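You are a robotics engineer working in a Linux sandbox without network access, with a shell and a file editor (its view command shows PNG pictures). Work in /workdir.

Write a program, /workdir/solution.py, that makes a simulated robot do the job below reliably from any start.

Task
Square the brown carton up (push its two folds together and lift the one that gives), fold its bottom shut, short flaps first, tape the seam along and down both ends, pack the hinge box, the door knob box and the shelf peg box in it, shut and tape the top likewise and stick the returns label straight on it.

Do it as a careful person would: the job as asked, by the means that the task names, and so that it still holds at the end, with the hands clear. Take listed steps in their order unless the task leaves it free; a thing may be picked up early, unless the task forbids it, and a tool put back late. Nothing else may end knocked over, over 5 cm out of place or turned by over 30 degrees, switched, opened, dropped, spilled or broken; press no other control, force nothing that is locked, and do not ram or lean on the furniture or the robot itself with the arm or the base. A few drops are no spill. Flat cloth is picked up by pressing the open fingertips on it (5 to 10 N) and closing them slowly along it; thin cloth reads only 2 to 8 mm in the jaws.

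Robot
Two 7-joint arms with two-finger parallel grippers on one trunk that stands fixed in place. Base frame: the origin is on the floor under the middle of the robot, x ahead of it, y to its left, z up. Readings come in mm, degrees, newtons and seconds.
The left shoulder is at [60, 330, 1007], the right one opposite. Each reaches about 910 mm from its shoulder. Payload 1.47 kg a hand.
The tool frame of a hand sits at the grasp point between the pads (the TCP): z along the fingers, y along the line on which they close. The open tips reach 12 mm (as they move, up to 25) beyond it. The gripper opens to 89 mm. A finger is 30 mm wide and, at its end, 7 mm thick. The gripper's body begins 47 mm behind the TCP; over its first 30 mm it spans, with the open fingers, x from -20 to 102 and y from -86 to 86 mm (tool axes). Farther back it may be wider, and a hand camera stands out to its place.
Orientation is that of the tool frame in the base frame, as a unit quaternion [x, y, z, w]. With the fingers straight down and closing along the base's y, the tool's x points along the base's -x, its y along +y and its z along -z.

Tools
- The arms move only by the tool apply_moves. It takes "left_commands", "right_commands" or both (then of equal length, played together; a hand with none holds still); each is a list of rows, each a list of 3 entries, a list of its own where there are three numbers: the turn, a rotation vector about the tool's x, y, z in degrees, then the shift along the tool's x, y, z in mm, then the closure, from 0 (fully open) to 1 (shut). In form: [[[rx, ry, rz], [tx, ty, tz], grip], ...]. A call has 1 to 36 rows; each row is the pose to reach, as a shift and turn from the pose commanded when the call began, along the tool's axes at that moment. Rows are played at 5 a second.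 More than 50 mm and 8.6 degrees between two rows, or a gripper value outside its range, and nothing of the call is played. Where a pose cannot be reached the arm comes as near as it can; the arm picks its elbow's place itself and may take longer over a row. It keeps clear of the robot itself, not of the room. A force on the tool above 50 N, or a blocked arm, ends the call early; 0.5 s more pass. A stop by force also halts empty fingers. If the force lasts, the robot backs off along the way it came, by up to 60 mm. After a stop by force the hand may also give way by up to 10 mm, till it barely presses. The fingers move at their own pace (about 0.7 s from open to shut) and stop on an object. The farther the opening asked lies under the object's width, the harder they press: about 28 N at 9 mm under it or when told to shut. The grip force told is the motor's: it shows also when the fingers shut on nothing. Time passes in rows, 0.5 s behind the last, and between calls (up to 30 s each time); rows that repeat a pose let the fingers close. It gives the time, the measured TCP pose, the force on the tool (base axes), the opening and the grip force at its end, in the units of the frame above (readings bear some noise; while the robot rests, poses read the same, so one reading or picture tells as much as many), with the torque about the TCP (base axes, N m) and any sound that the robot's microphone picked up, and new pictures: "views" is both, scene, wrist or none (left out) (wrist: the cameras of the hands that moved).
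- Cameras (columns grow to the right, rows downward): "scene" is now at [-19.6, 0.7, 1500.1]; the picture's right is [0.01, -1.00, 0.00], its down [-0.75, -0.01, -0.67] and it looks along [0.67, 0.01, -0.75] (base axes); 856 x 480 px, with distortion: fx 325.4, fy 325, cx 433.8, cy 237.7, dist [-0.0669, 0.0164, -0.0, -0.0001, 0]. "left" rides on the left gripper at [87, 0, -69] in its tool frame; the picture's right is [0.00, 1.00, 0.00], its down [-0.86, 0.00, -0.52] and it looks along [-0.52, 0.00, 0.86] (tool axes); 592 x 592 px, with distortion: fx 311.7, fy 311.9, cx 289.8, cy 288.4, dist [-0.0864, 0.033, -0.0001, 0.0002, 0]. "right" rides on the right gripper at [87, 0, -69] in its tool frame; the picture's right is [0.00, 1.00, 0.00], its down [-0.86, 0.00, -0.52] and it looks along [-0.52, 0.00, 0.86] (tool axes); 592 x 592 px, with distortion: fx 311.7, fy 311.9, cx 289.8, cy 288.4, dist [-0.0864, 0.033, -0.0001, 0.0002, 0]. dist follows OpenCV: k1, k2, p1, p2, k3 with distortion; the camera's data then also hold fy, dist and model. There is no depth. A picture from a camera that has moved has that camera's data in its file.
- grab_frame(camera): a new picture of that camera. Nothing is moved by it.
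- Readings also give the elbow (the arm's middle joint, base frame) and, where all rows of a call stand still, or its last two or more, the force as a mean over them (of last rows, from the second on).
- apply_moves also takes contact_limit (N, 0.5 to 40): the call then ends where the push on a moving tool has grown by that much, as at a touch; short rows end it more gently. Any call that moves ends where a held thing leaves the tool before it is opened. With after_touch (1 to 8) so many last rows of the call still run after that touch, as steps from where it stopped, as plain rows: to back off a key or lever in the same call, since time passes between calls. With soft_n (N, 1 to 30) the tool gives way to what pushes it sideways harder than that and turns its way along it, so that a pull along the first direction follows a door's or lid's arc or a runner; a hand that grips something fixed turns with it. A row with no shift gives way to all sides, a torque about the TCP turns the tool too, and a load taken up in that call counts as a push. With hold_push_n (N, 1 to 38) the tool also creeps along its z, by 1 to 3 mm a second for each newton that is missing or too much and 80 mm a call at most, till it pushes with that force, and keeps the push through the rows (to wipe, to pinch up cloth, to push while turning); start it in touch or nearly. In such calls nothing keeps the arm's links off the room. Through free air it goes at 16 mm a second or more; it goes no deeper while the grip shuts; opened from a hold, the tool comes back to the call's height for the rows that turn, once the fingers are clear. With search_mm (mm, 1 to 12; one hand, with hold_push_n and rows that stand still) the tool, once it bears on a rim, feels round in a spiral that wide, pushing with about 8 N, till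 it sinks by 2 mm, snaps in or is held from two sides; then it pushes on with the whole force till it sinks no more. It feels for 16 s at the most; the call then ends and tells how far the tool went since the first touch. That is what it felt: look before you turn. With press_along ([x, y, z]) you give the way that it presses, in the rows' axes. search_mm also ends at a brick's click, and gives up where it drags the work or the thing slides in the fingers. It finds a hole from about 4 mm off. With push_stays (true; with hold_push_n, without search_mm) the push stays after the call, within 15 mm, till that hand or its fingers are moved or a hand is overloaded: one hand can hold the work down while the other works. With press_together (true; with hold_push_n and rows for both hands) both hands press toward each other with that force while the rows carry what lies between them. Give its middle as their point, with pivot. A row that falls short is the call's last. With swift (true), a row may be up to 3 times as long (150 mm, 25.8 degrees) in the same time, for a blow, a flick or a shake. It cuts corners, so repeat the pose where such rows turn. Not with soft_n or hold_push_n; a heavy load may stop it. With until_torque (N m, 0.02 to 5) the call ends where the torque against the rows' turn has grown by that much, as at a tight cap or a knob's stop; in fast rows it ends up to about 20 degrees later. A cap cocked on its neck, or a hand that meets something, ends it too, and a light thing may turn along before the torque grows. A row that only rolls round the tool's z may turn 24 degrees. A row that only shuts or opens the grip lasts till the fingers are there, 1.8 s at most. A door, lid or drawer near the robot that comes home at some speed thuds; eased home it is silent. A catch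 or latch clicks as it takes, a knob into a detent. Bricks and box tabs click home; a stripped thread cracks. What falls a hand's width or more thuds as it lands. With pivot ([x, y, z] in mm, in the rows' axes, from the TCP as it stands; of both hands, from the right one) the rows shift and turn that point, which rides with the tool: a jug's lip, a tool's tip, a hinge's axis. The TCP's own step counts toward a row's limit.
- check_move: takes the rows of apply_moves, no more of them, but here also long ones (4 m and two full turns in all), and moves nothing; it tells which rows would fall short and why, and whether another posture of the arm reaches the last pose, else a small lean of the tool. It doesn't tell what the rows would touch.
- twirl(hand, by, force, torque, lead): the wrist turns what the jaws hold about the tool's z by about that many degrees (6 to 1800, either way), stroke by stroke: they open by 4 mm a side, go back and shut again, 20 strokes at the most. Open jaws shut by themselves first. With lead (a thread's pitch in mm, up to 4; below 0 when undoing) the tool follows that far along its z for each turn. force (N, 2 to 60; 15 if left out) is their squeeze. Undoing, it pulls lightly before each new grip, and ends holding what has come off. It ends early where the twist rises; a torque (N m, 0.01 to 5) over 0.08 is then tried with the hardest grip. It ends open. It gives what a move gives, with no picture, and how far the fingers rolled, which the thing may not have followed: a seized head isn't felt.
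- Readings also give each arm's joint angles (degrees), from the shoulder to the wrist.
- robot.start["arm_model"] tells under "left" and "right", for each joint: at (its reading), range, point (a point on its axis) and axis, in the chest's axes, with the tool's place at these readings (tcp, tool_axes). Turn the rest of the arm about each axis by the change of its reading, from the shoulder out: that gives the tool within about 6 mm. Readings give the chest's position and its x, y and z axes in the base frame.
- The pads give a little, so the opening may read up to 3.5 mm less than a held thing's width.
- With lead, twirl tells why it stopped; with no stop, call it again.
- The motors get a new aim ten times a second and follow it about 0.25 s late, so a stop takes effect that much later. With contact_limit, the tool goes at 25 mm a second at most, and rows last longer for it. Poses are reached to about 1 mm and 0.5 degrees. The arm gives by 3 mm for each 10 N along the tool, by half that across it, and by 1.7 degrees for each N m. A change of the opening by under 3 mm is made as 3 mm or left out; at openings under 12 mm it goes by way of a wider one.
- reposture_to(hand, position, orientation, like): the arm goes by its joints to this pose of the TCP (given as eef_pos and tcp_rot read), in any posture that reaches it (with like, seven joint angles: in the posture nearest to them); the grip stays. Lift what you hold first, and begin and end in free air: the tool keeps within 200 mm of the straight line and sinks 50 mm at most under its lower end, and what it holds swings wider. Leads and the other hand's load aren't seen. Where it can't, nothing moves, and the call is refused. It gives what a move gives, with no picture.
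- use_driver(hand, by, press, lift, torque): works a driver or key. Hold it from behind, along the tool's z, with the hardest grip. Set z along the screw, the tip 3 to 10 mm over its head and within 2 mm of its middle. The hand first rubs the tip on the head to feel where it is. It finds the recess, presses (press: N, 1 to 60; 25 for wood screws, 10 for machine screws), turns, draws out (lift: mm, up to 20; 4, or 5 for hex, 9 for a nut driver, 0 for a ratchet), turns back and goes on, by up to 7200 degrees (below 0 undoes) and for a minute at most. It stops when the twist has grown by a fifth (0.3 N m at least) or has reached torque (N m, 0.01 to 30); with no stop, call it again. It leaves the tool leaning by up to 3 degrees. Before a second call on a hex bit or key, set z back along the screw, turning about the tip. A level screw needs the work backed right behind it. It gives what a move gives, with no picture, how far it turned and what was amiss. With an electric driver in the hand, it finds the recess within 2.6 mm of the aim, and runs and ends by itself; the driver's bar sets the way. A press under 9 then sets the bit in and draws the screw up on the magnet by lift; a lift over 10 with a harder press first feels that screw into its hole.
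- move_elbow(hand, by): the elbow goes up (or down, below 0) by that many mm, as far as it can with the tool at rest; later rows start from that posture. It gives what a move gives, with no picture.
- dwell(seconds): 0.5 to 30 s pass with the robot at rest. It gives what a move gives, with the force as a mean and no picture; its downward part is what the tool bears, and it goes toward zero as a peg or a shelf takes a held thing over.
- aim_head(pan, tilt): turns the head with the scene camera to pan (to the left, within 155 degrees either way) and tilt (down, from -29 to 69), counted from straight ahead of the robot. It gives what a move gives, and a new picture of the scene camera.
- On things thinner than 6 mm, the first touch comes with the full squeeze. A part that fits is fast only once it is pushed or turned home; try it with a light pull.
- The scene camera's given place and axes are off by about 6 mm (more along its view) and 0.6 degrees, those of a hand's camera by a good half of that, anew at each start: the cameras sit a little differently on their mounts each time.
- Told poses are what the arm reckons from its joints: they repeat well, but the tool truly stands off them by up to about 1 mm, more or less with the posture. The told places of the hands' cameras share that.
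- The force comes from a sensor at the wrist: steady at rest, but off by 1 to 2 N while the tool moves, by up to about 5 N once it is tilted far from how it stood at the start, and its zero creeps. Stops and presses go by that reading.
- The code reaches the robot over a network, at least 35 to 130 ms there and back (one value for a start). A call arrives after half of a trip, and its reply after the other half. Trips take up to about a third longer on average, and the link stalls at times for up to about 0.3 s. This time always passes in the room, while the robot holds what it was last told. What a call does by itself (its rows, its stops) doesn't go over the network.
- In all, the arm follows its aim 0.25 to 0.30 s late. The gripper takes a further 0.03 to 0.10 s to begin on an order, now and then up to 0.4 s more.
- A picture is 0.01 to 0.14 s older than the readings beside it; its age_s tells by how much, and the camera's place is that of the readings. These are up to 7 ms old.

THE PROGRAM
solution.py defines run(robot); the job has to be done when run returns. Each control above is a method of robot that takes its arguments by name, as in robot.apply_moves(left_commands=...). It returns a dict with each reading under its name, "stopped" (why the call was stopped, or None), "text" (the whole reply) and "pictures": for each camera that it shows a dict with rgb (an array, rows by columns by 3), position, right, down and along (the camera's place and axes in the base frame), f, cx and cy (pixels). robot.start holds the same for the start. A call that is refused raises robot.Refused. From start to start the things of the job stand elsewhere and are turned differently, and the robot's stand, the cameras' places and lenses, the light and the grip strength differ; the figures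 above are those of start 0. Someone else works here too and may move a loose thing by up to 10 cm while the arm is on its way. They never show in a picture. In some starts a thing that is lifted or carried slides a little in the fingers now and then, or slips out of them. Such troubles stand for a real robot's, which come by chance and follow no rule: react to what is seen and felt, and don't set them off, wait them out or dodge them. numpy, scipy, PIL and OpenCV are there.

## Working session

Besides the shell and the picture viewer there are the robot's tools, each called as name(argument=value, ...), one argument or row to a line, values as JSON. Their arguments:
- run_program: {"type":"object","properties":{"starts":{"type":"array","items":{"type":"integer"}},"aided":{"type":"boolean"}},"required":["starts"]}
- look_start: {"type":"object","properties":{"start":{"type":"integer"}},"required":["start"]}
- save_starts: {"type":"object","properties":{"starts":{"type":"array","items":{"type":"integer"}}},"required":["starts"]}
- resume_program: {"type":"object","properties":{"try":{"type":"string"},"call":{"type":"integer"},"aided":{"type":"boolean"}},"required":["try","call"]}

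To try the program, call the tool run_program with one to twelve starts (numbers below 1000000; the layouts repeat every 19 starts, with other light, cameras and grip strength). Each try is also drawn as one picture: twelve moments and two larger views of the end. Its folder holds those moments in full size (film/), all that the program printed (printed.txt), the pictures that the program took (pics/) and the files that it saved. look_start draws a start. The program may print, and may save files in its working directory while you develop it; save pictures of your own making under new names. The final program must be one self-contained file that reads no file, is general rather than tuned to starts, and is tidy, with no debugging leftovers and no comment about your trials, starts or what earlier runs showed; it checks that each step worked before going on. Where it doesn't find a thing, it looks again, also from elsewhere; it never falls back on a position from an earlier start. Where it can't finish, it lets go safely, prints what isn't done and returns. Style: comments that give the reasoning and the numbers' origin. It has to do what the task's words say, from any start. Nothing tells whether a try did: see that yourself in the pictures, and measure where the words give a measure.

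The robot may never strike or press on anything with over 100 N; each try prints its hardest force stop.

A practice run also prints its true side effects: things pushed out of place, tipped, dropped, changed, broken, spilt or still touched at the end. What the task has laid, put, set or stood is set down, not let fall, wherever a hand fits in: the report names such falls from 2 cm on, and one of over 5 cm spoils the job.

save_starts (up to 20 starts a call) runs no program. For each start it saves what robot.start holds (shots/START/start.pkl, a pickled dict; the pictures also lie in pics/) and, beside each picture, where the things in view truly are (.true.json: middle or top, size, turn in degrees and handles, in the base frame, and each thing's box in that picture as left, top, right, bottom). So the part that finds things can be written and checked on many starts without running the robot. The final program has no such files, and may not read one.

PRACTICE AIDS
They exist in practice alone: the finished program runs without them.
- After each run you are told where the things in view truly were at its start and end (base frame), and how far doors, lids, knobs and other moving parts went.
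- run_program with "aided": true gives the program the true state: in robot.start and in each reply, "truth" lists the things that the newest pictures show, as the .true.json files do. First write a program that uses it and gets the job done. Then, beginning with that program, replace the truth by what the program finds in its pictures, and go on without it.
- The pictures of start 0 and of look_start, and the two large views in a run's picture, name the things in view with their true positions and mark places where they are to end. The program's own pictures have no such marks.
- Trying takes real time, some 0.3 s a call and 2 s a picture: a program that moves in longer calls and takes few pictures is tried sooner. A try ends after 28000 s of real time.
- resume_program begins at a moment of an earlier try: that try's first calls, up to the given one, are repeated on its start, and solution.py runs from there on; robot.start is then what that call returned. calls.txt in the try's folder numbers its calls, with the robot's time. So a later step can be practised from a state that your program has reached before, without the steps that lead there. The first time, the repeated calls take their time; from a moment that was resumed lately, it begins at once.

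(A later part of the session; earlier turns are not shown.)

View /workdir/v/d.png

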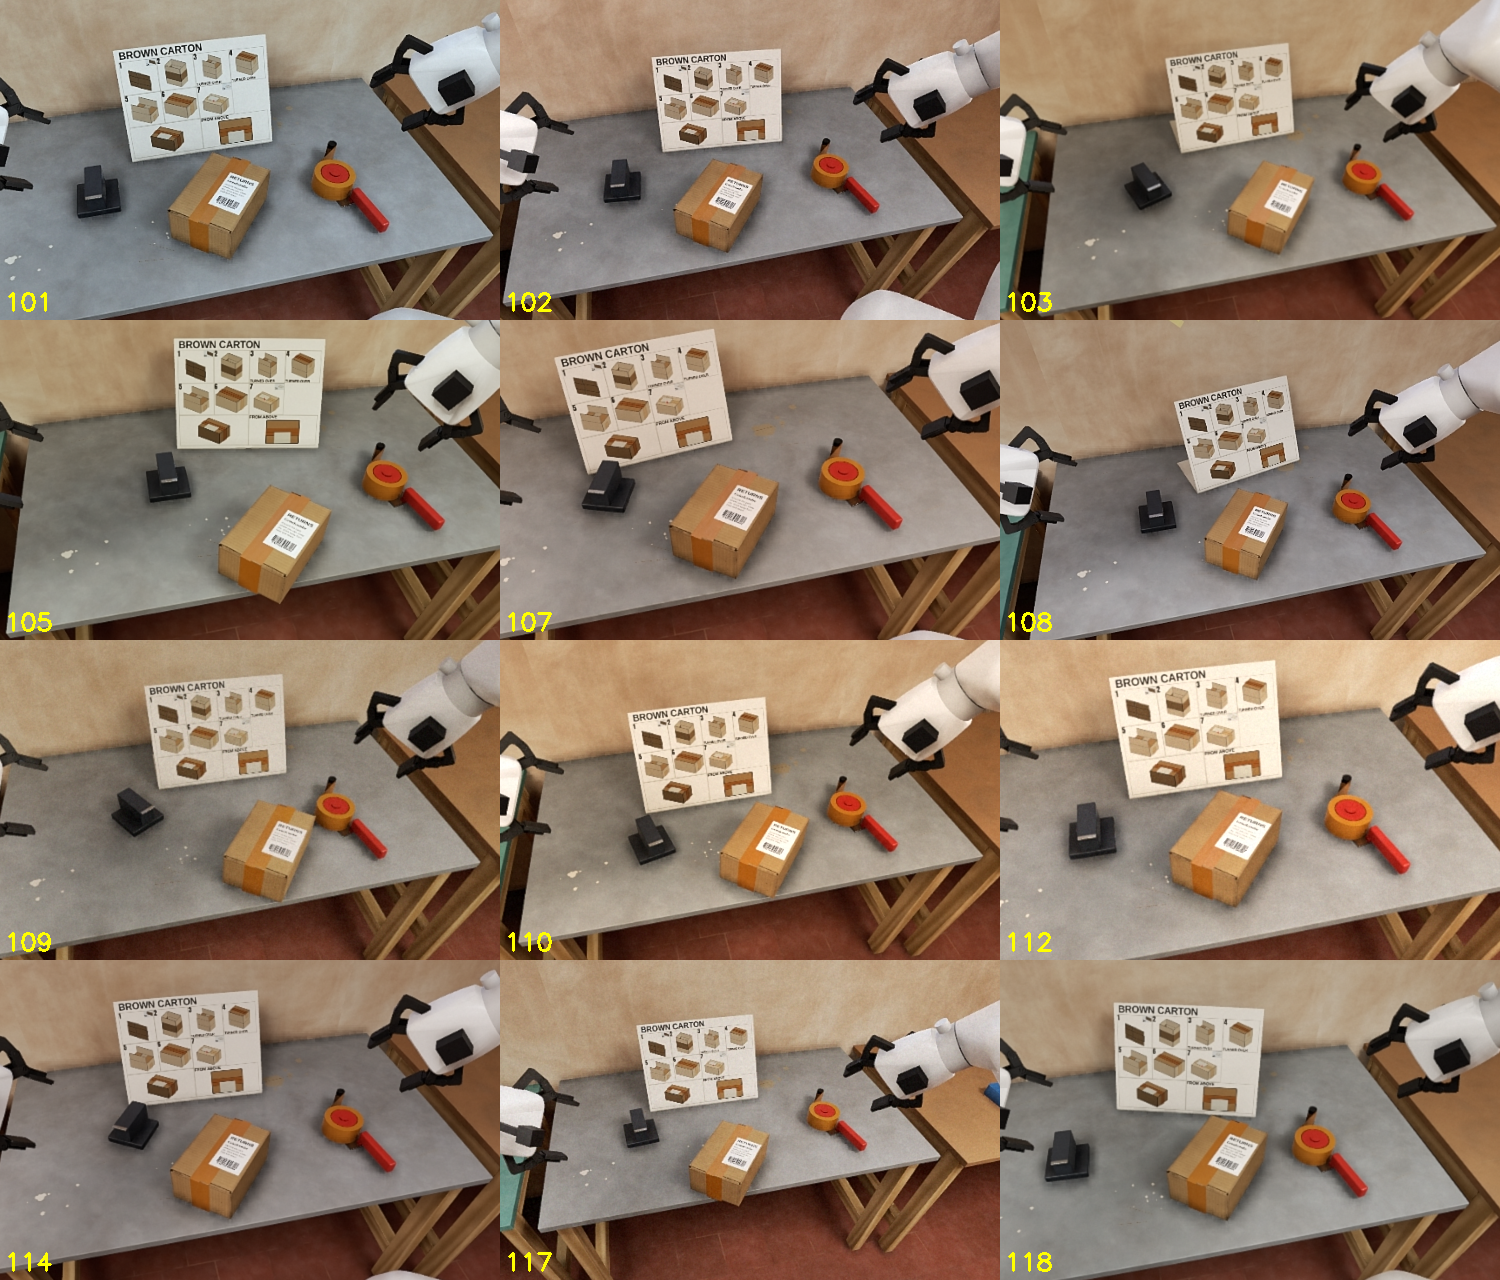

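run_program(
  starts=[104,106,111,113,115,116,119,246,351,472,590,705],
  aided=false,
)

```text
start 104: the program ran to its end; ended at 970 s after 512 calls; force stops 0; side effects: none; picture: runs/085_start104/film.png
truly, at the start (base frame, mm): hinge box middle [748.0, 225.0, 738.0], turned 97.0 degrees; brown carton inside top [617.0, -179.0, 798.0], turned -89.0 degrees; door knob box middle [597.0, 112.0, 739.0], turned 162.0 degrees; shelf peg box middle [572.0, 270.0, 735.0], turned -103.0 degrees; returns label middle [792.0, 65.0, 795.0], turned -80.0 degrees; scaled cartridge middle [698.0, 810.0, 757.0], turned -90.0 degrees; brown carton front bottom flap middle [572.0, -179.0, 722.0], turned to 0.0 degrees (shut 90.0, open 0.0); brown carton left bottom flap middle [576.0, -144.0, 728.0], turned to 0.0 degrees (shut 90.0, open 0.0); brown carton back bottom flap middle [574.0, -329.0, 731.0], turned to 0.0 degrees (shut 90.0, open 0.0); brown carton right bottom flap middle [578.0, -364.0, 724.0], turned to -0.0 degrees (shut 90.0, open 0.0); new cartridge middle [698.0, 900.0, 757.0], turned -90.0 degrees; brown carton left wall middle [661.0, -143.0, 728.0], turned to 2.0 degrees (shut 90.0, open 0.0); brown carton back wall middle [663.0, -328.0, 731.0], turned to 178.0 degrees (shut 90.0, open 0.0)
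truly, at the end (base frame, mm): brown carton middle [548.0, -267.0, 772.0], turned 141.0 degrees; returns label middle [569.0, -232.0, 825.0], turned -129.0 degrees; brown carton front top flap middle [572.0, -238.0, 823.0], turned to 90.3 degrees (shut 90.0, open 0.0); brown carton left top flap middle [650.0, -254.0, 819.0], turned to 90.1 degrees (shut 90.0, open 0.0); brown carton right top flap middle [538.0, -158.0, 819.0], turned to 90.0 degrees (shut 90.0, open 0.0); brown carton back top flap middle [616.0, -174.0, 823.0], turned to 90.3 degrees (shut 90.0, open 0.0); brown carton left wall middle [681.0, -276.0, 772.0], turned to 87.5 degrees (shut 90.0, open 0.0)
truly, parts that move: brown carton front bottom flap turns from 90 (shut) to 0 (open) degrees: 0 at the start, -0.1 to 90.3 on the way, 90.1 at the end; brown carton left bottom flap turns from 90 (shut) to 0 (open) degrees: 0 at the start, -0.1 to 162.8 on the way, 89.7 at the end; brown carton back bottom flap turns from 90 (shut) to 0 (open) degrees: 0 at the start, -7.1 to 90.3 on the way, 90 at the end; brown carton right bottom flap turns from 90 (shut) to 0 (open) degrees: -0 at the start, -0.1 to 171 on the way, 89.8 at the end; brown carton left wall turns from 90 (shut) to 0 (open) degrees: 2 at the start, 2 to 135 on the way, 87.5 at the end; brown carton back wall turns from 90 (shut) to 0 (open) degrees: 178 at the start, 45 to 178 on the way, 92.5 at the end; brown carton back top flap turns from 90 (shut) to 0 (open) degrees: 0 at the start, -47 to 90.3 on the way, 90.3 at the end; brown carton front top flap turns from 90 (shut) to 0 (open) degrees: 0 at the start, -45 to 90.3 on the way, 90.3 at the end
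The carton is packed, taped and labelled.

start 106: the program ran to its end; ended at 1156 s after 653 calls; force stops 0; side effects: none; picture: runs/085_start106/film.png
truly, at the start (base frame, mm): brown carton middle [557.0, -220.0, 722.0], turned -84.0 degrees; hinge box middle [489.0, 16.0, 738.0], turned 78.0 degrees; brown carton inside top [513.0, -225.0, 798.0], turned -84.0 degrees; door knob box middle [589.0, -8.0, 739.0], turned 6.0 degrees; shelf peg box middle [745.0, -73.0, 735.0], turned 0.0 degrees; returns label middle [709.0, 54.0, 795.0], turned -88.0 degrees; brown carton back bottom flap middle [486.0, -379.0, 731.0], turned to 0.0 degrees (shut 90.0, open 0.0); brown carton front bottom flap middle [469.0, -230.0, 722.0], turned to 0.0 degrees (shut 90.0, open 0.0); brown carton left bottom flap middle [469.0, -194.0, 728.0], turned to 0.0 degrees (shut 90.0, open 0.0); brown carton back wall middle [574.0, -369.0, 731.0], turned to 178.0 degrees (shut 90.0, open 0.0); label feeder middle [735.0, 54.0, 757.0], turned -88.0 degrees; brown carton left wall middle [553.0, -185.0, 728.0], turned to 2.0 degrees (shut 90.0, open 0.0); brown carton back top flap middle [663.0, -359.0, 731.0], turned to 0.0 degrees (shut 90.0, open 0.0); brown carton left top flap middle [638.0, -175.0, 728.0], turned to 0.0 degrees (shut 90.0, open 0.0); brown carton front top flap middle [646.0, -210.0, 722.0], turned to 0.0 degrees (shut 90.0, open 0.0)
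truly, at the end (base frame, mm): brown carton middle [552.0, -264.0, 772.0], turned 141.0 degrees; returns label middle [576.0, -226.0, 825.0], turned -130.0 degrees; brown carton front top flap middle [576.0, -234.0, 823.0], turned to 90.3 degrees (shut 90.0, open 0.0); brown carton left top flap middle [655.0, -250.0, 819.0], turned to 90.0 degrees (shut 90.0, open 0.0); brown carton right top flap middle [542.0, -155.0, 819.0], turned to 90.0 degrees (shut 90.0, open 0.0); brown carton back top flap middle [620.0, -170.0, 823.0], turned to 90.3 degrees (shut 90.0, open 0.0)
truly, parts that move: brown carton back bottom flap turns from 90 (shut) to 0 (open) degrees: 0 at the start, -7.2 to 90.3 on the way, 90 at the end; brown carton front bottom flap turns from 90 (shut) to 0 (open) degrees: 0 at the start, -0.5 to 90.3 on the way, 90.1 at the end; brown carton left bottom flap turns from 90 (shut) to 0 (open) degrees: 0 at the start, 0 to 164.9 on the way, 89.7 at the end; brown carton back wall turns from 90 (shut) to 0 (open) degrees: 178 at the start, 45 to 178 on the way, 92.4 at the end; brown carton left wall turns from 90 (shut) to 0 (open) degrees: 2 at the start, 2 to 135 on the way, 87.6 at the end; brown carton back top flap turns from 90 (shut) to 0 (open) degrees: 0 at the start, -48.3 to 90.3 on the way, 90.3 at the end; brown carton left top flap turns from 90 (shut) to 0 (open) degrees: 0 at the start, -1.4 to 168.1 on the way, 90 at the end; brown carton front top flap turns from 90 (shut) to 0 (open) degrees: 0 at the start, -45.2 to 90.3 on the way, 90.3 at the end
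Trouble in clearing room for the carton: the left hand lost what it carried
The carton is packed, taped and labelled.

start 111: the program ran to its end; ended at 1113 s after 608 calls; force stops 0; side effects: none; picture: runs/085_start111/film.png
truly, at the start (base frame, mm): brown carton middle [631.0, -253.0, 722.0], turned -83.0 degrees; hinge box middle [578.0, -36.0, 738.0], turned -45.0 degrees; brown carton inside top [587.0, -259.0, 798.0], turned -83.0 degrees; door knob box middle [679.0, 89.0, 739.0], turned -159.0 degrees; shelf peg box middle [590.0, 195.0, 735.0], turned -64.0 degrees; returns label middle [830.0, 46.0, 795.0], turned -68.0 degrees; brown carton left bottom flap middle [542.0, -229.0, 728.0], turned to 0.0 degrees (shut 90.0, open 0.0); brown carton front bottom flap middle [543.0, -264.0, 722.0], turned to 0.0 degrees (shut 90.0, open 0.0); brown carton left wall middle [627.0, -218.0, 728.0], turned to 2.0 degrees (shut 90.0, open 0.0); brown carton back bottom flap middle [562.0, -413.0, 731.0], turned to 0.0 degrees (shut 90.0, open 0.0); brown carton back wall middle [650.0, -402.0, 731.0], turned to 178.0 degrees (shut 90.0, open 0.0); brown carton left top flap middle [711.0, -207.0, 728.0], turned to 0.0 degrees (shut 90.0, open 0.0); brown carton front top flap middle [719.0, -242.0, 722.0], turned to 0.0 degrees (shut 90.0, open 0.0); brown carton back top flap middle [738.0, -390.0, 731.0], turned to 0.0 degrees (shut 90.0, open 0.0)
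truly, at the end (base frame, mm): brown carton middle [543.0, -281.0, 772.0], turned 140.0 degrees; returns label middle [568.0, -246.0, 825.0], turned -130.0 degrees; brown carton front top flap middle [568.0, -252.0, 823.0], turned to 90.3 degrees (shut 90.0, open 0.0); brown carton left top flap middle [646.0, -269.0, 819.0], turned to 90.5 degrees (shut 90.0, open 0.0); brown carton right top flap middle [535.0, -172.0, 819.0], turned to 90.0 degrees (shut 90.0, open 0.0); brown carton back top flap middle [613.0, -189.0, 823.0], turned to 90.3 degrees (shut 90.0, open 0.0); brown carton left wall middle [676.0, -292.0, 772.0], turned to 87.6 degrees (shut 90.0, open 0.0)
truly, parts that move: brown carton left bottom flap turns from 90 (shut) to 0 (open) degrees: 0 at the start, 0 to 164.9 on the way, 89.7 at the end; brown carton front bottom flap turns from 90 (shut) to 0 (open) degrees: 0 at the start, -0.3 to 90.4 on the way, 90.1 at the end; brown carton left wall turns from 90 (shut) to 0 (open) degrees: 2 at the start, 2 to 135 on the way, 87.6 at the end; brown carton back bottom flap turns from 90 (shut) to 0 (open) degrees: 0 at the start, -7.4 to 90.4 on the way, 90 at the end; brown carton back wall turns from 90 (shut) to 0 (open) degrees: 178 at the start, 45 to 178 on the way, 92.4 at the end; brown carton left top flap turns from 90 (shut) to 0 (open) degrees: 0 at the start, -1.5 to 168 on the way, 90.5 at the end; brown carton front top flap turns from 90 (shut) to 0 (open) degrees: 0 at the start, -45.4 to 90.3 on the way, 90.3 at the end; brown carton back top flap turns from 90 (shut) to 0 (open) degrees: 0 at the start, -48.2 to 90.3 on the way, 90.3 at the end
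Trouble in packing the door knob box: the left hand lost what it carried
The carton is packed, taped and labelled.

start 113: the program ran to its end; ended at 1034 s after 576 calls; force stops 0; side effects: none; picture: runs/085_start113/film.png
truly, at the start (base frame, mm): brown carton middle [562.0, -214.0, 722.0], turned -14.0 degrees; hinge box middle [460.0, 155.0, 738.0], turned 104.0 degrees; brown carton inside top [552.0, -257.0, 798.0], turned -14.0 degrees; door knob box middle [577.0, 75.0, 739.0], turned 14.0 degrees; shelf peg box middle [631.0, 291.0, 735.0], turned 123.0 degrees; returns label middle [694.0, 58.0, 795.0], turned -114.0 degrees; brown carton left wall middle [528.0, -205.0, 728.0], turned to 2.0 degrees (shut 90.0, open 0.0); brown carton left bottom flap middle [508.0, -288.0, 728.0], turned to 0.0 degrees (shut 90.0, open 0.0); brown carton left top flap middle [549.0, -123.0, 728.0], turned to 0.0 degrees (shut 90.0, open 0.0); brown carton front bottom flap middle [541.0, -300.0, 722.0], turned to 0.0 degrees (shut 90.0, open 0.0); brown carton front top flap middle [584.0, -128.0, 722.0], turned to 0.0 degrees (shut 90.0, open 0.0); label feeder middle [718.0, 48.0, 757.0], turned -114.0 degrees; brown carton back wall middle [708.0, -250.0, 731.0], turned to 178.0 degrees (shut 90.0, open 0.0); brown carton back bottom flap middle [686.0, -336.0, 731.0], turned to 0.0 degrees (shut 90.0, open 0.0)
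truly, at the end (base frame, mm): brown carton middle [561.0, -231.0, 772.0], turned 142.0 degrees; returns label middle [584.0, -196.0, 825.0], turned -129.0 degrees; brown carton front top flap middle [585.0, -201.0, 823.0], turned to 90.3 degrees (shut 90.0, open 0.0); brown carton right top flap middle [550.0, -122.0, 819.0], turned to 90.0 degrees (shut 90.0, open 0.0); brown carton left top flap middle [664.0, -216.0, 819.0], turned to 90.2 degrees (shut 90.0, open 0.0); red tape gun middle [613.0, -505.0, 749.0], turned 10.0 degrees; brown carton right wall middle [519.0, -100.0, 772.0], turned to 87.8 degrees (shut 90.0, open 0.0)
truly, parts that move: brown carton left wall turns from 90 (shut) to 0 (open) degrees: 2 at the start, 2 to 135 on the way, 87.8 at the end; brown carton left bottom flap turns from 90 (shut) to 0 (open) degrees: 0 at the start, 0 to 165 on the way, 89.7 at the end; brown carton left top flap turns from 90 (shut) to 0 (open) degrees: 0 at the start, -1.6 to 168 on the way, 90.2 at the end; brown carton front bottom flap turns from 90 (shut) to 0 (open) degrees: 0 at the start, -0.1 to 90.3 on the way, 90.1 at the end; brown carton front top flap turns from 90 (shut) to 0 (open) degrees: 0 at the start, -45.3 to 90.3 on the way, 90.3 at the end; brown carton back wall turns from 90 (shut) to 0 (open) degrees: 178 at the start, 45 to 178 on the way, 92.2 at the end; brown carton back bottom flap turns from 90 (shut) to 0 (open) degrees: 0 at the start, -7.4 to 90.3 on the way, 90 at the end; brown carton back top flap turns from 90 (shut) to 0 (open) degrees: 0 at the start, -49.6 to 90.3 on the way, 90.3 at the end
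Trouble in packing the door knob box: a thing is not seen where it lay, nor near by
The carton is packed, taped and labelled.

start 115: the program ran to its end; ended at 1040 s after 570 calls; force stops 0; side effects: none; picture: runs/085_start115/film.png
truly, at the start (base frame, mm): hinge box middle [562.0, 168.0, 738.0], turned -79.0 degrees; brown carton inside top [640.0, -219.0, 798.0], turned -96.0 degrees; door knob box middle [530.0, -119.0, 739.0], turned 173.0 degrees; shelf peg box middle [670.0, 206.0, 735.0], turned 4.0 degrees; returns label middle [699.0, 101.0, 795.0], turned -105.0 degrees; brown carton back bottom flap middle [581.0, -364.0, 731.0], turned to 0.0 degrees (shut 90.0, open 0.0); brown carton back wall middle [669.0, -373.0, 731.0], turned to 178.0 degrees (shut 90.0, open 0.0); brown carton front bottom flap middle [596.0, -215.0, 722.0], turned to 0.0 degrees (shut 90.0, open 0.0); brown carton left bottom flap middle [603.0, -180.0, 728.0], turned to 0.0 degrees (shut 90.0, open 0.0); brown carton back top flap middle [758.0, -381.0, 731.0], turned to 0.0 degrees (shut 90.0, open 0.0); brown carton left wall middle [688.0, -189.0, 728.0], turned to 2.0 degrees (shut 90.0, open 0.0); red tape gun middle [662.0, -556.0, 749.0], turned 10.0 degrees; scaled cartridge middle [648.0, 810.0, 757.0], turned -90.0 degrees; brown carton front top flap middle [773.0, -232.0, 722.0], turned to 0.0 degrees (shut 90.0, open 0.0); brown carton left top flap middle [772.0, -197.0, 728.0], turned to 0.0 degrees (shut 90.0, open 0.0); new cartridge middle [648.0, 900.0, 757.0], turned -90.0 degrees
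truly, at the end (base frame, mm): brown carton middle [557.0, -232.0, 772.0], turned 140.0 degrees; returns label middle [582.0, -193.0, 825.0], turned -131.0 degrees; brown carton front top flap middle [581.0, -202.0, 823.0], turned to 90.2 degrees (shut 90.0, open 0.0); brown carton right top flap middle [548.0, -122.0, 819.0], turned to 90.0 degrees (shut 90.0, open 0.0); brown carton left top flap middle [659.0, -219.0, 819.0], turned to 90.5 degrees (shut 90.0, open 0.0); brown carton right wall middle [518.0, -99.0, 772.0], turned to 87.5 degrees (shut 90.0, open 0.0)
truly, parts that move: brown carton back bottom flap turns from 90 (shut) to 0 (open) degrees: 0 at the start, -7 to 90.3 on the way, 90 at the end; brown carton back wall turns from 90 (shut) to 0 (open) degrees: 178 at the start, 45 to 178 on the way, 92.5 at the end; brown carton front bottom flap turns from 90 (shut) to 0 (open) degrees: 0 at the start, -0.5 to 90.2 on the way, 90 at the end; brown carton left bottom flap turns from 90 (shut) to 0 (open) degrees: 0 at the start, 0 to 170.4 on the way, 89.7 at the end; brown carton back top flap turns from 90 (shut) to 0 (open) degrees: 0 at the start, -75.9 to 90.3 on the way, 90.3 at the end; brown carton left wall turns from 90 (shut) to 0 (open) degrees: 2 at the start, 2 to 135 on the way, 87.5 at the end; brown carton front top flap turns from 90 (shut) to 0 (open) degrees: 0 at the start, -45.2 to 90.3 on the way, 90.2 at the end; brown carton left top flap turns from 90 (shut) to 0 (open) degrees: 0 at the start, -1.3 to 168.3 on the way, 90.5 at the end
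The carton is packed, taped and labelled.

start 116: the program ran to its end; ended at 945 s after 506 calls; force stops 0; side effects: none; picture: runs/085_start116/film.png
truly, at the start (base frame, mm): brown carton middle [592.0, -164.0, 722.0], turned -93.0 degrees; hinge box middle [629.0, 196.0, 738.0], turned 149.0 degrees; brown carton inside top [548.0, -162.0, 798.0], turned -93.0 degrees; door knob box middle [586.0, 69.0, 739.0], turned 155.0 degrees; shelf peg box middle [535.0, 311.0, 735.0], turned -97.0 degrees; returns label middle [761.0, 106.0, 795.0], turned -86.0 degrees; brown carton back bottom flap middle [495.0, -309.0, 731.0], turned to 0.0 degrees (shut 90.0, open 0.0); brown carton front bottom flap middle [504.0, -160.0, 722.0], turned to 0.0 degrees (shut 90.0, open 0.0); brown carton left bottom flap middle [509.0, -125.0, 728.0], turned to 0.0 degrees (shut 90.0, open 0.0); brown carton back wall middle [584.0, -314.0, 731.0], turned to 178.0 degrees (shut 90.0, open 0.0); brown carton left wall middle [594.0, -129.0, 728.0], turned to 2.0 degrees (shut 90.0, open 0.0); brown carton back top flap middle [673.0, -319.0, 731.0], turned to 0.0 degrees (shut 90.0, open 0.0); brown carton front top flap middle [681.0, -169.0, 722.0], turned to 0.0 degrees (shut 90.0, open 0.0); brown carton left top flap middle [679.0, -134.0, 728.0], turned to 0.0 degrees (shut 90.0, open 0.0); red tape gun middle [662.0, -506.0, 749.0], turned 10.0 degrees
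truly, at the end (base frame, mm): brown carton middle [560.0, -234.0, 772.0], turned 142.0 degrees; returns label middle [583.0, -197.0, 825.0], turned -128.0 degrees; brown carton front top flap middle [583.0, -203.0, 823.0], turned to 90.3 degrees (shut 90.0, open 0.0); brown carton right top flap middle [547.0, -125.0, 819.0], turned to 90.0 degrees (shut 90.0, open 0.0); brown carton left top flap middle [662.0, -217.0, 819.0], turned to 90.5 degrees (shut 90.0, open 0.0); brown carton right wall middle [516.0, -102.0, 772.0], turned to 87.5 degrees (shut 90.0, open 0.0)
truly, parts that move: brown carton back bottom flap turns from 90 (shut) to 0 (open) degrees: 0 at the start, -10.6 to 90.3 on the way, 90 at the end; brown carton front bottom flap turns from 90 (shut) to 0 (open) degrees: 0 at the start, -0.4 to 90.4 on the way, 90.2 at the end; brown carton left bottom flap turns from 90 (shut) to 0 (open) degrees: 0 at the start, -1.5 to 170 on the way, 89.7 at the end; brown carton back wall turns from 90 (shut) to 0 (open) degrees: 178 at the start, 79 to 178 on the way, 92.5 at the end; brown carton left wall turns from 90 (shut) to 0 (open) degrees: 2 at the start, 2 to 101 on the way, 87.5 at the end; brown carton back top flap turns from 90 (shut) to 0 (open) degrees: 0 at the start, -44.8 to 90.3 on the way, 90.3 at the end; brown carton front top flap turns from 90 (shut) to 0 (open) degrees: 0 at the start, -45 to 90.3 on the way, 90.3 at the end; brown carton left top flap turns from 90 (shut) to 0 (open) degrees: 0 at the start, -0.8 to 168.2 on the way, 90.5 at the end
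The carton is packed, taped and labelled.

start 119: the program ran to its end; ended at 980 s after 506 calls; force stops 0; side effects: none; picture: runs/085_start119/film.png
truly, at the start (base frame, mm): brown carton middle [662.0, -134.0, 722.0], turned -88.0 degrees; hinge box middle [612.0, 40.0, 738.0], turned -179.0 degrees; brown carton inside top [617.0, -135.0, 798.0], turned -88.0 degrees; door knob box middle [649.0, 202.0, 739.0], turned -9.0 degrees; shelf peg box middle [717.0, 99.0, 735.0], turned -84.0 degrees; returns label middle [827.0, 38.0, 795.0], turned -114.0 degrees; brown carton front bottom flap middle [573.0, -137.0, 722.0], turned to 0.0 degrees (shut 90.0, open 0.0); brown carton back bottom flap middle [579.0, -287.0, 731.0], turned to 0.0 degrees (shut 90.0, open 0.0); brown carton left bottom flap middle [576.0, -102.0, 728.0], turned to 0.0 degrees (shut 90.0, open 0.0); brown carton left wall middle [660.0, -98.0, 728.0], turned to 2.0 degrees (shut 90.0, open 0.0); brown carton back wall middle [668.0, -283.0, 731.0], turned to 178.0 degrees (shut 90.0, open 0.0)
truly, at the end (base frame, mm): brown carton middle [556.0, -232.0, 772.0], turned 141.0 degrees; returns label middle [585.0, -197.0, 825.0], turned -129.0 degrees; brown carton front top flap middle [580.0, -202.0, 823.0], turned to 90.3 degrees (shut 90.0, open 0.0); brown carton right top flap middle [546.0, -123.0, 819.0], turned to 90.0 degrees (shut 90.0, open 0.0); brown carton left top flap middle [659.0, -218.0, 819.0], turned to 90.6 degrees (shut 90.0, open 0.0); brown carton right wall middle [516.0, -100.0, 772.0], turned to 88.0 degrees (shut 90.0, open 0.0)
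truly, parts that move: brown carton front bottom flap turns from 90 (shut) to 0 (open) degrees: 0 at the start, -0.1 to 90.4 on the way, 90.1 at the end; brown carton back bottom flap turns from 90 (shut) to 0 (open) degrees: 0 at the start, -7.2 to 90.3 on the way, 90 at the end; brown carton left bottom flap turns from 90 (shut) to 0 (open) degrees: 0 at the start, -0.7 to 164.7 on the way, 89.7 at the end; brown carton left wall turns from 90 (shut) to 0 (open) degrees: 2 at the start, 2 to 135 on the way, 88 at the end; brown carton back wall turns from 90 (shut) to 0 (open) degrees: 178 at the start, 45 to 178 on the way, 92 at the end; brown carton back top flap turns from 90 (shut) to 0 (open) degrees: 0 at the start, -48.3 to 90.3 on the way, 90.3 at the end; brown carton left top flap turns from 90 (shut) to 0 (open) degrees: 0 at the start, -1.3 to 168 on the way, 90.6 at the end; brown carton front top flap turns from 90 (shut) to 0 (open) degrees: 0 at the start, -45.4 to 90.4 on the way, 90.3 at the end
The carton is packed, taped and labelled.

start 246: the program ran to its end; ended at 996 s after 550 calls; force stops 0; side effects: none; picture: runs/085_start246/film.png
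truly, at the start (base frame, mm): brown carton middle [562.0, -214.0, 722.0], turned -14.0 degrees; hinge box middle [460.0, 155.0, 738.0], turned 104.0 degrees; brown carton inside top [552.0, -257.0, 798.0], turned -14.0 degrees; door knob box middle [577.0, 75.0, 739.0], turned 14.0 degrees; shelf peg box middle [631.0, 291.0, 735.0], turned 123.0 degrees; returns label middle [694.0, 58.0, 795.0], turned -114.0 degrees; brown carton left top flap middle [549.0, -123.0, 728.0], turned to 0.0 degrees (shut 90.0, open 0.0); brown carton left bottom flap middle [508.0, -288.0, 728.0], turned to 0.0 degrees (shut 90.0, open 0.0); label feeder middle [718.0, 48.0, 757.0], turned -114.0 degrees; brown carton left wall middle [528.0, -205.0, 728.0], turned to 2.0 degrees (shut 90.0, open 0.0); brown carton front top flap middle [584.0, -128.0, 722.0], turned to 0.0 degrees (shut 90.0, open 0.0); brown carton front bottom flap middle [541.0, -300.0, 722.0], turned to 0.0 degrees (shut 90.0, open 0.0)
truly, at the end (base frame, mm): brown carton middle [559.0, -230.0, 772.0], turned 141.0 degrees; returns label middle [583.0, -195.0, 825.0], turned -130.0 degrees; brown carton front top flap middle [583.0, -200.0, 823.0], turned to 90.3 degrees (shut 90.0, open 0.0); brown carton right top flap middle [548.0, -121.0, 819.0], turned to 90.0 degrees (shut 90.0, open 0.0); brown carton left top flap middle [662.0, -216.0, 819.0], turned to 90.1 degrees (shut 90.0, open 0.0); red tape gun middle [612.0, -504.0, 749.0], turned 10.0 degrees; brown carton right wall middle [518.0, -98.0, 772.0], turned to 88.1 degrees (shut 90.0, open 0.0)
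truly, parts that move: brown carton left top flap turns from 90 (shut) to 0 (open) degrees: 0 at the start, -1.3 to 167.9 on the way, 90.1 at the end; brown carton left bottom flap turns from 90 (shut) to 0 (open) degrees: 0 at the start, -0.4 to 164.1 on the way, 89.7 at the end; brown carton left wall turns from 90 (shut) to 0 (open) degrees: 2 at the start, 2 to 135 on the way, 88.1 at the end; brown carton front top flap turns from 90 (shut) to 0 (open) degrees: 0 at the start, -45.3 to 90.3 on the way, 90.3 at the end; brown carton front bottom flap turns from 90 (shut) to 0 (open) degrees: 0 at the start, 0 to 90.4 on the way, 90.1 at the end; brown carton back bottom flap turns from 90 (shut) to 0 (open) degrees: 0 at the start, -7 to 90.4 on the way, 90 at the end; brown carton back wall turns from 90 (shut) to 0 (open) degrees: 178 at the start, 45 to 178 on the way, 91.9 at the end; brown carton back top flap turns from 90 (shut) to 0 (open) degrees: 0 at the start, -46.2 to 90.3 on the way, 90.3 at the end
The carton is packed, taped and labelled.

start 351: the program ran to its end; ended at 970 s after 513 calls; force stops 0; side effects: none; picture: runs/085_start351/film.png
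truly, at the start (base frame, mm): brown carton middle [661.0, -178.0, 722.0], turned -89.0 degrees; hinge box middle [748.0, 225.0, 738.0], turned 97.0 degrees; brown carton inside top [617.0, -179.0, 798.0], turned -89.0 degrees; door knob box middle [597.0, 112.0, 739.0], turned 162.0 degrees; shelf peg box middle [572.0, 270.0, 735.0], turned -103.0 degrees; returns label middle [792.0, 65.0, 795.0], turned -80.0 degrees; brown carton front bottom flap middle [572.0, -179.0, 722.0], turned to 0.0 degrees (shut 90.0, open 0.0); brown carton left bottom flap middle [576.0, -144.0, 728.0], turned to 0.0 degrees (shut 90.0, open 0.0); brown carton back bottom flap middle [574.0, -329.0, 731.0], turned to 0.0 degrees (shut 90.0, open 0.0); label feeder middle [817.0, 70.0, 757.0], turned -80.0 degrees; brown carton left wall middle [661.0, -143.0, 728.0], turned to 2.0 degrees (shut 90.0, open 0.0); brown carton back wall middle [663.0, -328.0, 731.0], turned to 178.0 degrees (shut 90.0, open 0.0)
truly, at the end (base frame, mm): brown carton middle [547.0, -267.0, 772.0], turned 140.0 degrees; returns label middle [571.0, -233.0, 825.0], turned -129.0 degrees; brown carton front top flap middle [571.0, -237.0, 823.0], turned to 90.3 degrees (shut 90.0, open 0.0); brown carton left top flap middle [649.0, -253.0, 819.0], turned to 90.0 degrees (shut 90.0, open 0.0); brown carton right top flap middle [538.0, -157.0, 819.0], turned to 90.0 degrees (shut 90.0, open 0.0); brown carton back top flap middle [616.0, -174.0, 823.0], turned to 90.3 degrees (shut 90.0, open 0.0); brown carton left wall middle [680.0, -276.0, 772.0], turned to 87.5 degrees (shut 90.0, open 0.0)
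truly, parts that move: brown carton front bottom flap turns from 90 (shut) to 0 (open) degrees: 0 at the start, 0 to 90.3 on the way, 90.1 at the end; brown carton left bottom flap turns from 90 (shut) to 0 (open) degrees: 0 at the start, -1.7 to 164.9 on the way, 89.7 at the end; brown carton back bottom flap turns from 90 (shut) to 0 (open) degrees: 0 at the start, -7 to 90.3 on the way, 90 at the end; brown carton left wall turns from 90 (shut) to 0 (open) degrees: 2 at the start, 2 to 135 on the way, 87.5 at the end; brown carton back wall turns from 90 (shut) to 0 (open) degrees: 178 at the start, 45 to 178 on the way, 92.5 at the end; brown carton back top flap turns from 90 (shut) to 0 (open) degrees: 0 at the start, -45.2 to 90.3 on the way, 90.3 at the end; brown carton front top flap turns from 90 (shut) to 0 (open) degrees: 0 at the start, -46 to 90.3 on the way, 90.3 at the end; brown carton right bottom flap turns from 90 (shut) to 0 (open) degrees: -0 at the start, -0.4 to 168 on the way, 89.8 at the end
The carton is packed, taped and labelled.

start 472: the program ran to its end; ended at 1055 s after 570 calls; force stops 0; side effects: none; picture: runs/085_start472/film.png
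truly, at the start (base frame, mm): brown carton middle [631.0, -253.0, 722.0], turned -83.0 degrees; hinge box middle [578.0, -36.0, 738.0], turned -45.0 degrees; brown carton inside top [587.0, -259.0, 798.0], turned -83.0 degrees; door knob box middle [679.0, 89.0, 739.0], turned -159.0 degrees; shelf peg box middle [590.0, 195.0, 735.0], turned -64.0 degrees; returns label middle [830.0, 46.0, 795.0], turned -68.0 degrees; brown carton back bottom flap middle [562.0, -413.0, 731.0], turned to 0.0 degrees (shut 90.0, open 0.0); brown carton front bottom flap middle [543.0, -264.0, 722.0], turned to 0.0 degrees (shut 90.0, open 0.0); brown carton left bottom flap middle [542.0, -229.0, 728.0], turned to 0.0 degrees (shut 90.0, open 0.0); brown carton back wall middle [650.0, -402.0, 731.0], turned to 178.0 degrees (shut 90.0, open 0.0); brown carton left wall middle [627.0, -218.0, 728.0], turned to 2.0 degrees (shut 90.0, open 0.0); brown carton back top flap middle [738.0, -390.0, 731.0], turned to 0.0 degrees (shut 90.0, open 0.0); brown carton front top flap middle [719.0, -242.0, 722.0], turned to 0.0 degrees (shut 90.0, open 0.0); brown carton left top flap middle [711.0, -207.0, 728.0], turned to 0.0 degrees (shut 90.0, open 0.0); red tape gun middle [712.0, -606.0, 749.0], turned 10.0 degrees
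truly, at the end (base frame, mm): brown carton middle [549.0, -279.0, 772.0], turned 142.0 degrees; returns label middle [573.0, -245.0, 825.0], turned -128.0 degrees; brown carton front top flap middle [573.0, -249.0, 823.0], turned to 90.3 degrees (shut 90.0, open 0.0); brown carton left top flap middle [651.0, -264.0, 819.0], turned to 90.1 degrees (shut 90.0, open 0.0); brown carton right top flap middle [537.0, -170.0, 819.0], turned to 90.0 degrees (shut 90.0, open 0.0); brown carton back top flap middle [616.0, -185.0, 823.0], turned to 90.3 degrees (shut 90.0, open 0.0); brown carton left wall middle [682.0, -286.0, 772.0], turned to 87.5 degrees (shut 90.0, open 0.0)
truly, parts that move: brown carton back bottom flap turns from 90 (shut) to 0 (open) degrees: 0 at the start, -7.2 to 90.3 on the way, 90 at the end; brown carton front bottom flap turns from 90 (shut) to 0 (open) degrees: 0 at the start, 0 to 90.4 on the way, 90.1 at the end; brown carton left bottom flap turns from 90 (shut) to 0 (open) degrees: 0 at the start, -0.3 to 169.6 on the way, 89.7 at the end; brown carton back wall turns from 90 (shut) to 0 (open) degrees: 178 at the start, 45 to 178 on the way, 92.5 at the end; brown carton left wall turns from 90 (shut) to 0 (open) degrees: 2 at the start, 2 to 135 on the way, 87.5 at the end; brown carton back top flap turns from 90 (shut) to 0 (open) degrees: 0 at the start, -46.9 to 90.3 on the way, 90.3 at the end; brown carton front top flap turns from 90 (shut) to 0 (open) degrees: 0 at the start, -46.1 to 90.3 on the way, 90.3 at the end; brown carton left top flap turns from 90 (shut) to 0 (open) degrees: 0 at the start, -1.4 to 168.1 on the way, 90.1 at the end
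The carton is packed, taped and labelled.

start 590: the program ran to its end; ended at 1060 s after 569 calls; force stops 0; side effects: none; picture: runs/085_start590/film.png
truly, at the start (base frame, mm): brown carton middle [684.0, -223.0, 722.0], turned -96.0 degrees; hinge box middle [562.0, 168.0, 738.0], turned -79.0 degrees; brown carton inside top [640.0, -219.0, 798.0], turned -96.0 degrees; door knob box middle [530.0, -119.0, 739.0], turned 173.0 degrees; shelf peg box middle [670.0, 206.0, 735.0], turned 4.0 degrees; returns label middle [699.0, 101.0, 795.0], turned -105.0 degrees; brown carton back bottom flap middle [581.0, -364.0, 731.0], turned to 0.0 degrees (shut 90.0, open 0.0); brown carton front bottom flap middle [596.0, -215.0, 722.0], turned to 0.0 degrees (shut 90.0, open 0.0); brown carton left bottom flap middle [603.0, -180.0, 728.0], turned to 0.0 degrees (shut 90.0, open 0.0); brown carton back wall middle [669.0, -373.0, 731.0], turned to 178.0 degrees (shut 90.0, open 0.0); brown carton left wall middle [688.0, -189.0, 728.0], turned to 2.0 degrees (shut 90.0, open 0.0); brown carton back top flap middle [758.0, -381.0, 731.0], turned to 0.0 degrees (shut 90.0, open 0.0); brown carton front top flap middle [773.0, -232.0, 722.0], turned to 0.0 degrees (shut 90.0, open 0.0); brown carton left top flap middle [772.0, -197.0, 728.0], turned to 0.0 degrees (shut 90.0, open 0.0); red tape gun middle [662.0, -556.0, 749.0], turned 10.0 degrees; label feeder middle [724.0, 94.0, 757.0], turned -105.0 degrees
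truly, at the end (base frame, mm): brown carton middle [562.0, -225.0, 772.0], turned 140.0 degrees; returns label middle [586.0, -189.0, 825.0], turned -130.0 degrees; brown carton front top flap middle [586.0, -196.0, 823.0], turned to 90.3 degrees (shut 90.0, open 0.0); brown carton right top flap middle [553.0, -116.0, 819.0], turned to 90.0 degrees (shut 90.0, open 0.0); brown carton left top flap middle [664.0, -213.0, 819.0], turned to 90.0 degrees (shut 90.0, open 0.0); brown carton right wall middle [522.0, -93.0, 772.0], turned to 87.5 degrees (shut 90.0, open 0.0)
truly, parts that move: brown carton back bottom flap turns from 90 (shut) to 0 (open) degrees: 0 at the start, -7.2 to 90.3 on the way, 90 at the end; brown carton front bottom flap turns from 90 (shut) to 0 (open) degrees: 0 at the start, -0.1 to 90.3 on the way, 90 at the end; brown carton left bottom flap turns from 90 (shut) to 0 (open) degrees: 0 at the start, 0 to 168.8 on the way, 89.7 at the end; brown carton back wall turns from 90 (shut) to 0 (open) degrees: 178 at the start, 45 to 178 on the way, 92.5 at the end; brown carton left wall turns from 90 (shut) to 0 (open) degrees: 2 at the start, 2 to 135 on the way, 87.5 at the end; brown carton back top flap turns from 90 (shut) to 0 (open) degrees: 0 at the start, -78.2 to 90.3 on the way, 90.3 at the end; brown carton front top flap turns from 90 (shut) to 0 (open) degrees: 0 at the start, -45.3 to 90.3 on the way, 90.3 at the end; brown carton left top flap turns from 90 (shut) to 0 (open) degrees: 0 at the start, -1.3 to 167.9 on the way, 90 at the end
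The carton is packed, taped and labelled.

start 705: the program ran to its end; ended at 954 s after 511 calls; force stops 0; side effects: none; picture: runs/085_start705/film.png
truly, at the start (base frame, mm): brown carton middle [592.0, -164.0, 722.0], turned -93.0 degrees; hinge box middle [629.0, 196.0, 738.0], turned 149.0 degrees; brown carton inside top [548.0, -162.0, 798.0], turned -93.0 degrees; door knob box middle [586.0, 69.0, 739.0], turned 155.0 degrees; shelf peg box middle [535.0, 311.0, 735.0], turned -97.0 degrees; returns label middle [761.0, 106.0, 795.0], turned -86.0 degrees; brown carton back bottom flap middle [495.0, -309.0, 731.0], turned to 0.0 degrees (shut 90.0, open 0.0); brown carton front bottom flap middle [504.0, -160.0, 722.0], turned to 0.0 degrees (shut 90.0, open 0.0); brown carton left bottom flap middle [509.0, -125.0, 728.0], turned to 0.0 degrees (shut 90.0, open 0.0); brown carton back wall middle [584.0, -314.0, 731.0], turned to 178.0 degrees (shut 90.0, open 0.0); brown carton left wall middle [594.0, -129.0, 728.0], turned to 2.0 degrees (shut 90.0, open 0.0); brown carton back top flap middle [673.0, -319.0, 731.0], turned to 0.0 degrees (shut 90.0, open 0.0); brown carton left top flap middle [679.0, -134.0, 728.0], turned to 0.0 degrees (shut 90.0, open 0.0); brown carton front top flap middle [681.0, -169.0, 722.0], turned to 0.0 degrees (shut 90.0, open 0.0)
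truly, at the end (base frame, mm): brown carton middle [560.0, -231.0, 772.0], turned 141.0 degrees; returns label middle [585.0, -197.0, 825.0], turned -130.0 degrees; brown carton front top flap middle [584.0, -202.0, 823.0], turned to 90.3 degrees (shut 90.0, open 0.0); brown carton right top flap middle [550.0, -122.0, 819.0], turned to 90.0 degrees (shut 90.0, open 0.0); brown carton left top flap middle [663.0, -217.0, 819.0], turned to 90.4 degrees (shut 90.0, open 0.0); brown carton right wall middle [520.0, -99.0, 772.0], turned to 87.7 degrees (shut 90.0, open 0.0)
truly, parts that move: brown carton back bottom flap turns from 90 (shut) to 0 (open) degrees: 0 at the start, -11.5 to 90.3 on the way, 90 at the end; brown carton front bottom flap turns from 90 (shut) to 0 (open) degrees: 0 at the start, -0.2 to 90.4 on the way, 90.1 at the end; brown carton left bottom flap turns from 90 (shut) to 0 (open) degrees: 0 at the start, 0 to 164.9 on the way, 89.7 at the end; brown carton back wall turns from 90 (shut) to 0 (open) degrees: 178 at the start, 45 to 178 on the way, 92.3 at the end; brown carton left wall turns from 90 (shut) to 0 (open) degrees: 2 at the start, 2 to 135 on the way, 87.7 at the end; brown carton back top flap turns from 90 (shut) to 0 (open) degrees: 0 at the start, -45.7 to 90.3 on the way, 90.3 at the end; brown carton left top flap turns from 90 (shut) to 0 (open) degrees: 0 at the start, -0.8 to 168.3 on the way, 90.4 at the end; brown carton front top flap turns from 90 (shut) to 0 (open) degrees: 0 at the start, -46.3 to 90.3 on the way, 90.3 at the end
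The carton is packed, taped and labelled.
```

```bash
cd /workdir; python3 dev/verify.py a runs/085_start1{04,06,11,13}; python3 dev/verify.py b runs/085_start{115,116,119,246}; python3 dev/verify.py c runs/085_start{351,472,590,705}
python3 - <<'E'
import glob,cv2,numpy as np
ims=[]
for d in sorted(glob.glob('runs/085_start*')):
    f=sorted(glob.glob(d+'/pics/*_scene.png'))[-1]
    im=cv2.imread(f)[20:340,220:720].copy()
    cv2.putText(im,d[-3:],(4,310),0,0.8,(0,255,255),2); ims.append(im)
cv2.imwrite('v/d.png',np.vstack([np.hstack(ims[k:k+3]) for k in range(0,12,3)]))
E
```

```text
runs/085_start104 [238, 499]
  pack [299, 308, 325, 334, 351, 360]
runs/085_start106 [377, 642]
  pack [431, 440, 456, 465, 500, 509]
runs/085_start111 [295, 596]
  pack [350, 359, 430, 439, 455, 464]
runs/085_start113 [285, 568]
  pack [344, 353, 403, 412, 428, 437]
runs/085_start115 [293, 565]
  pack [352, 361, 385, 394, 432, 441]
runs/085_start116 [256, 508]
  pack [312, 321, 338, 347, 364, 373]
runs/085_start119 [264, 507]
  pack [319, 328, 345, 354, 371, 380]
runs/085_start246 [289, 544]
  pack [347, 356, 373, 382, 399, 408]
runs/085_start351 [246, 504]
  pack [307, 316, 333, 342, 359, 368]
runs/085_start472 [292, 557]
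  pack [347, 356, 390, 399, 415, 424]
runs/085_start590 [285, 563]
  pack [343, 352, 377, 386, 421, 430]
runs/085_start705 [260, 516]
  pack [315, 324, 341, 350, 367, 376]
```

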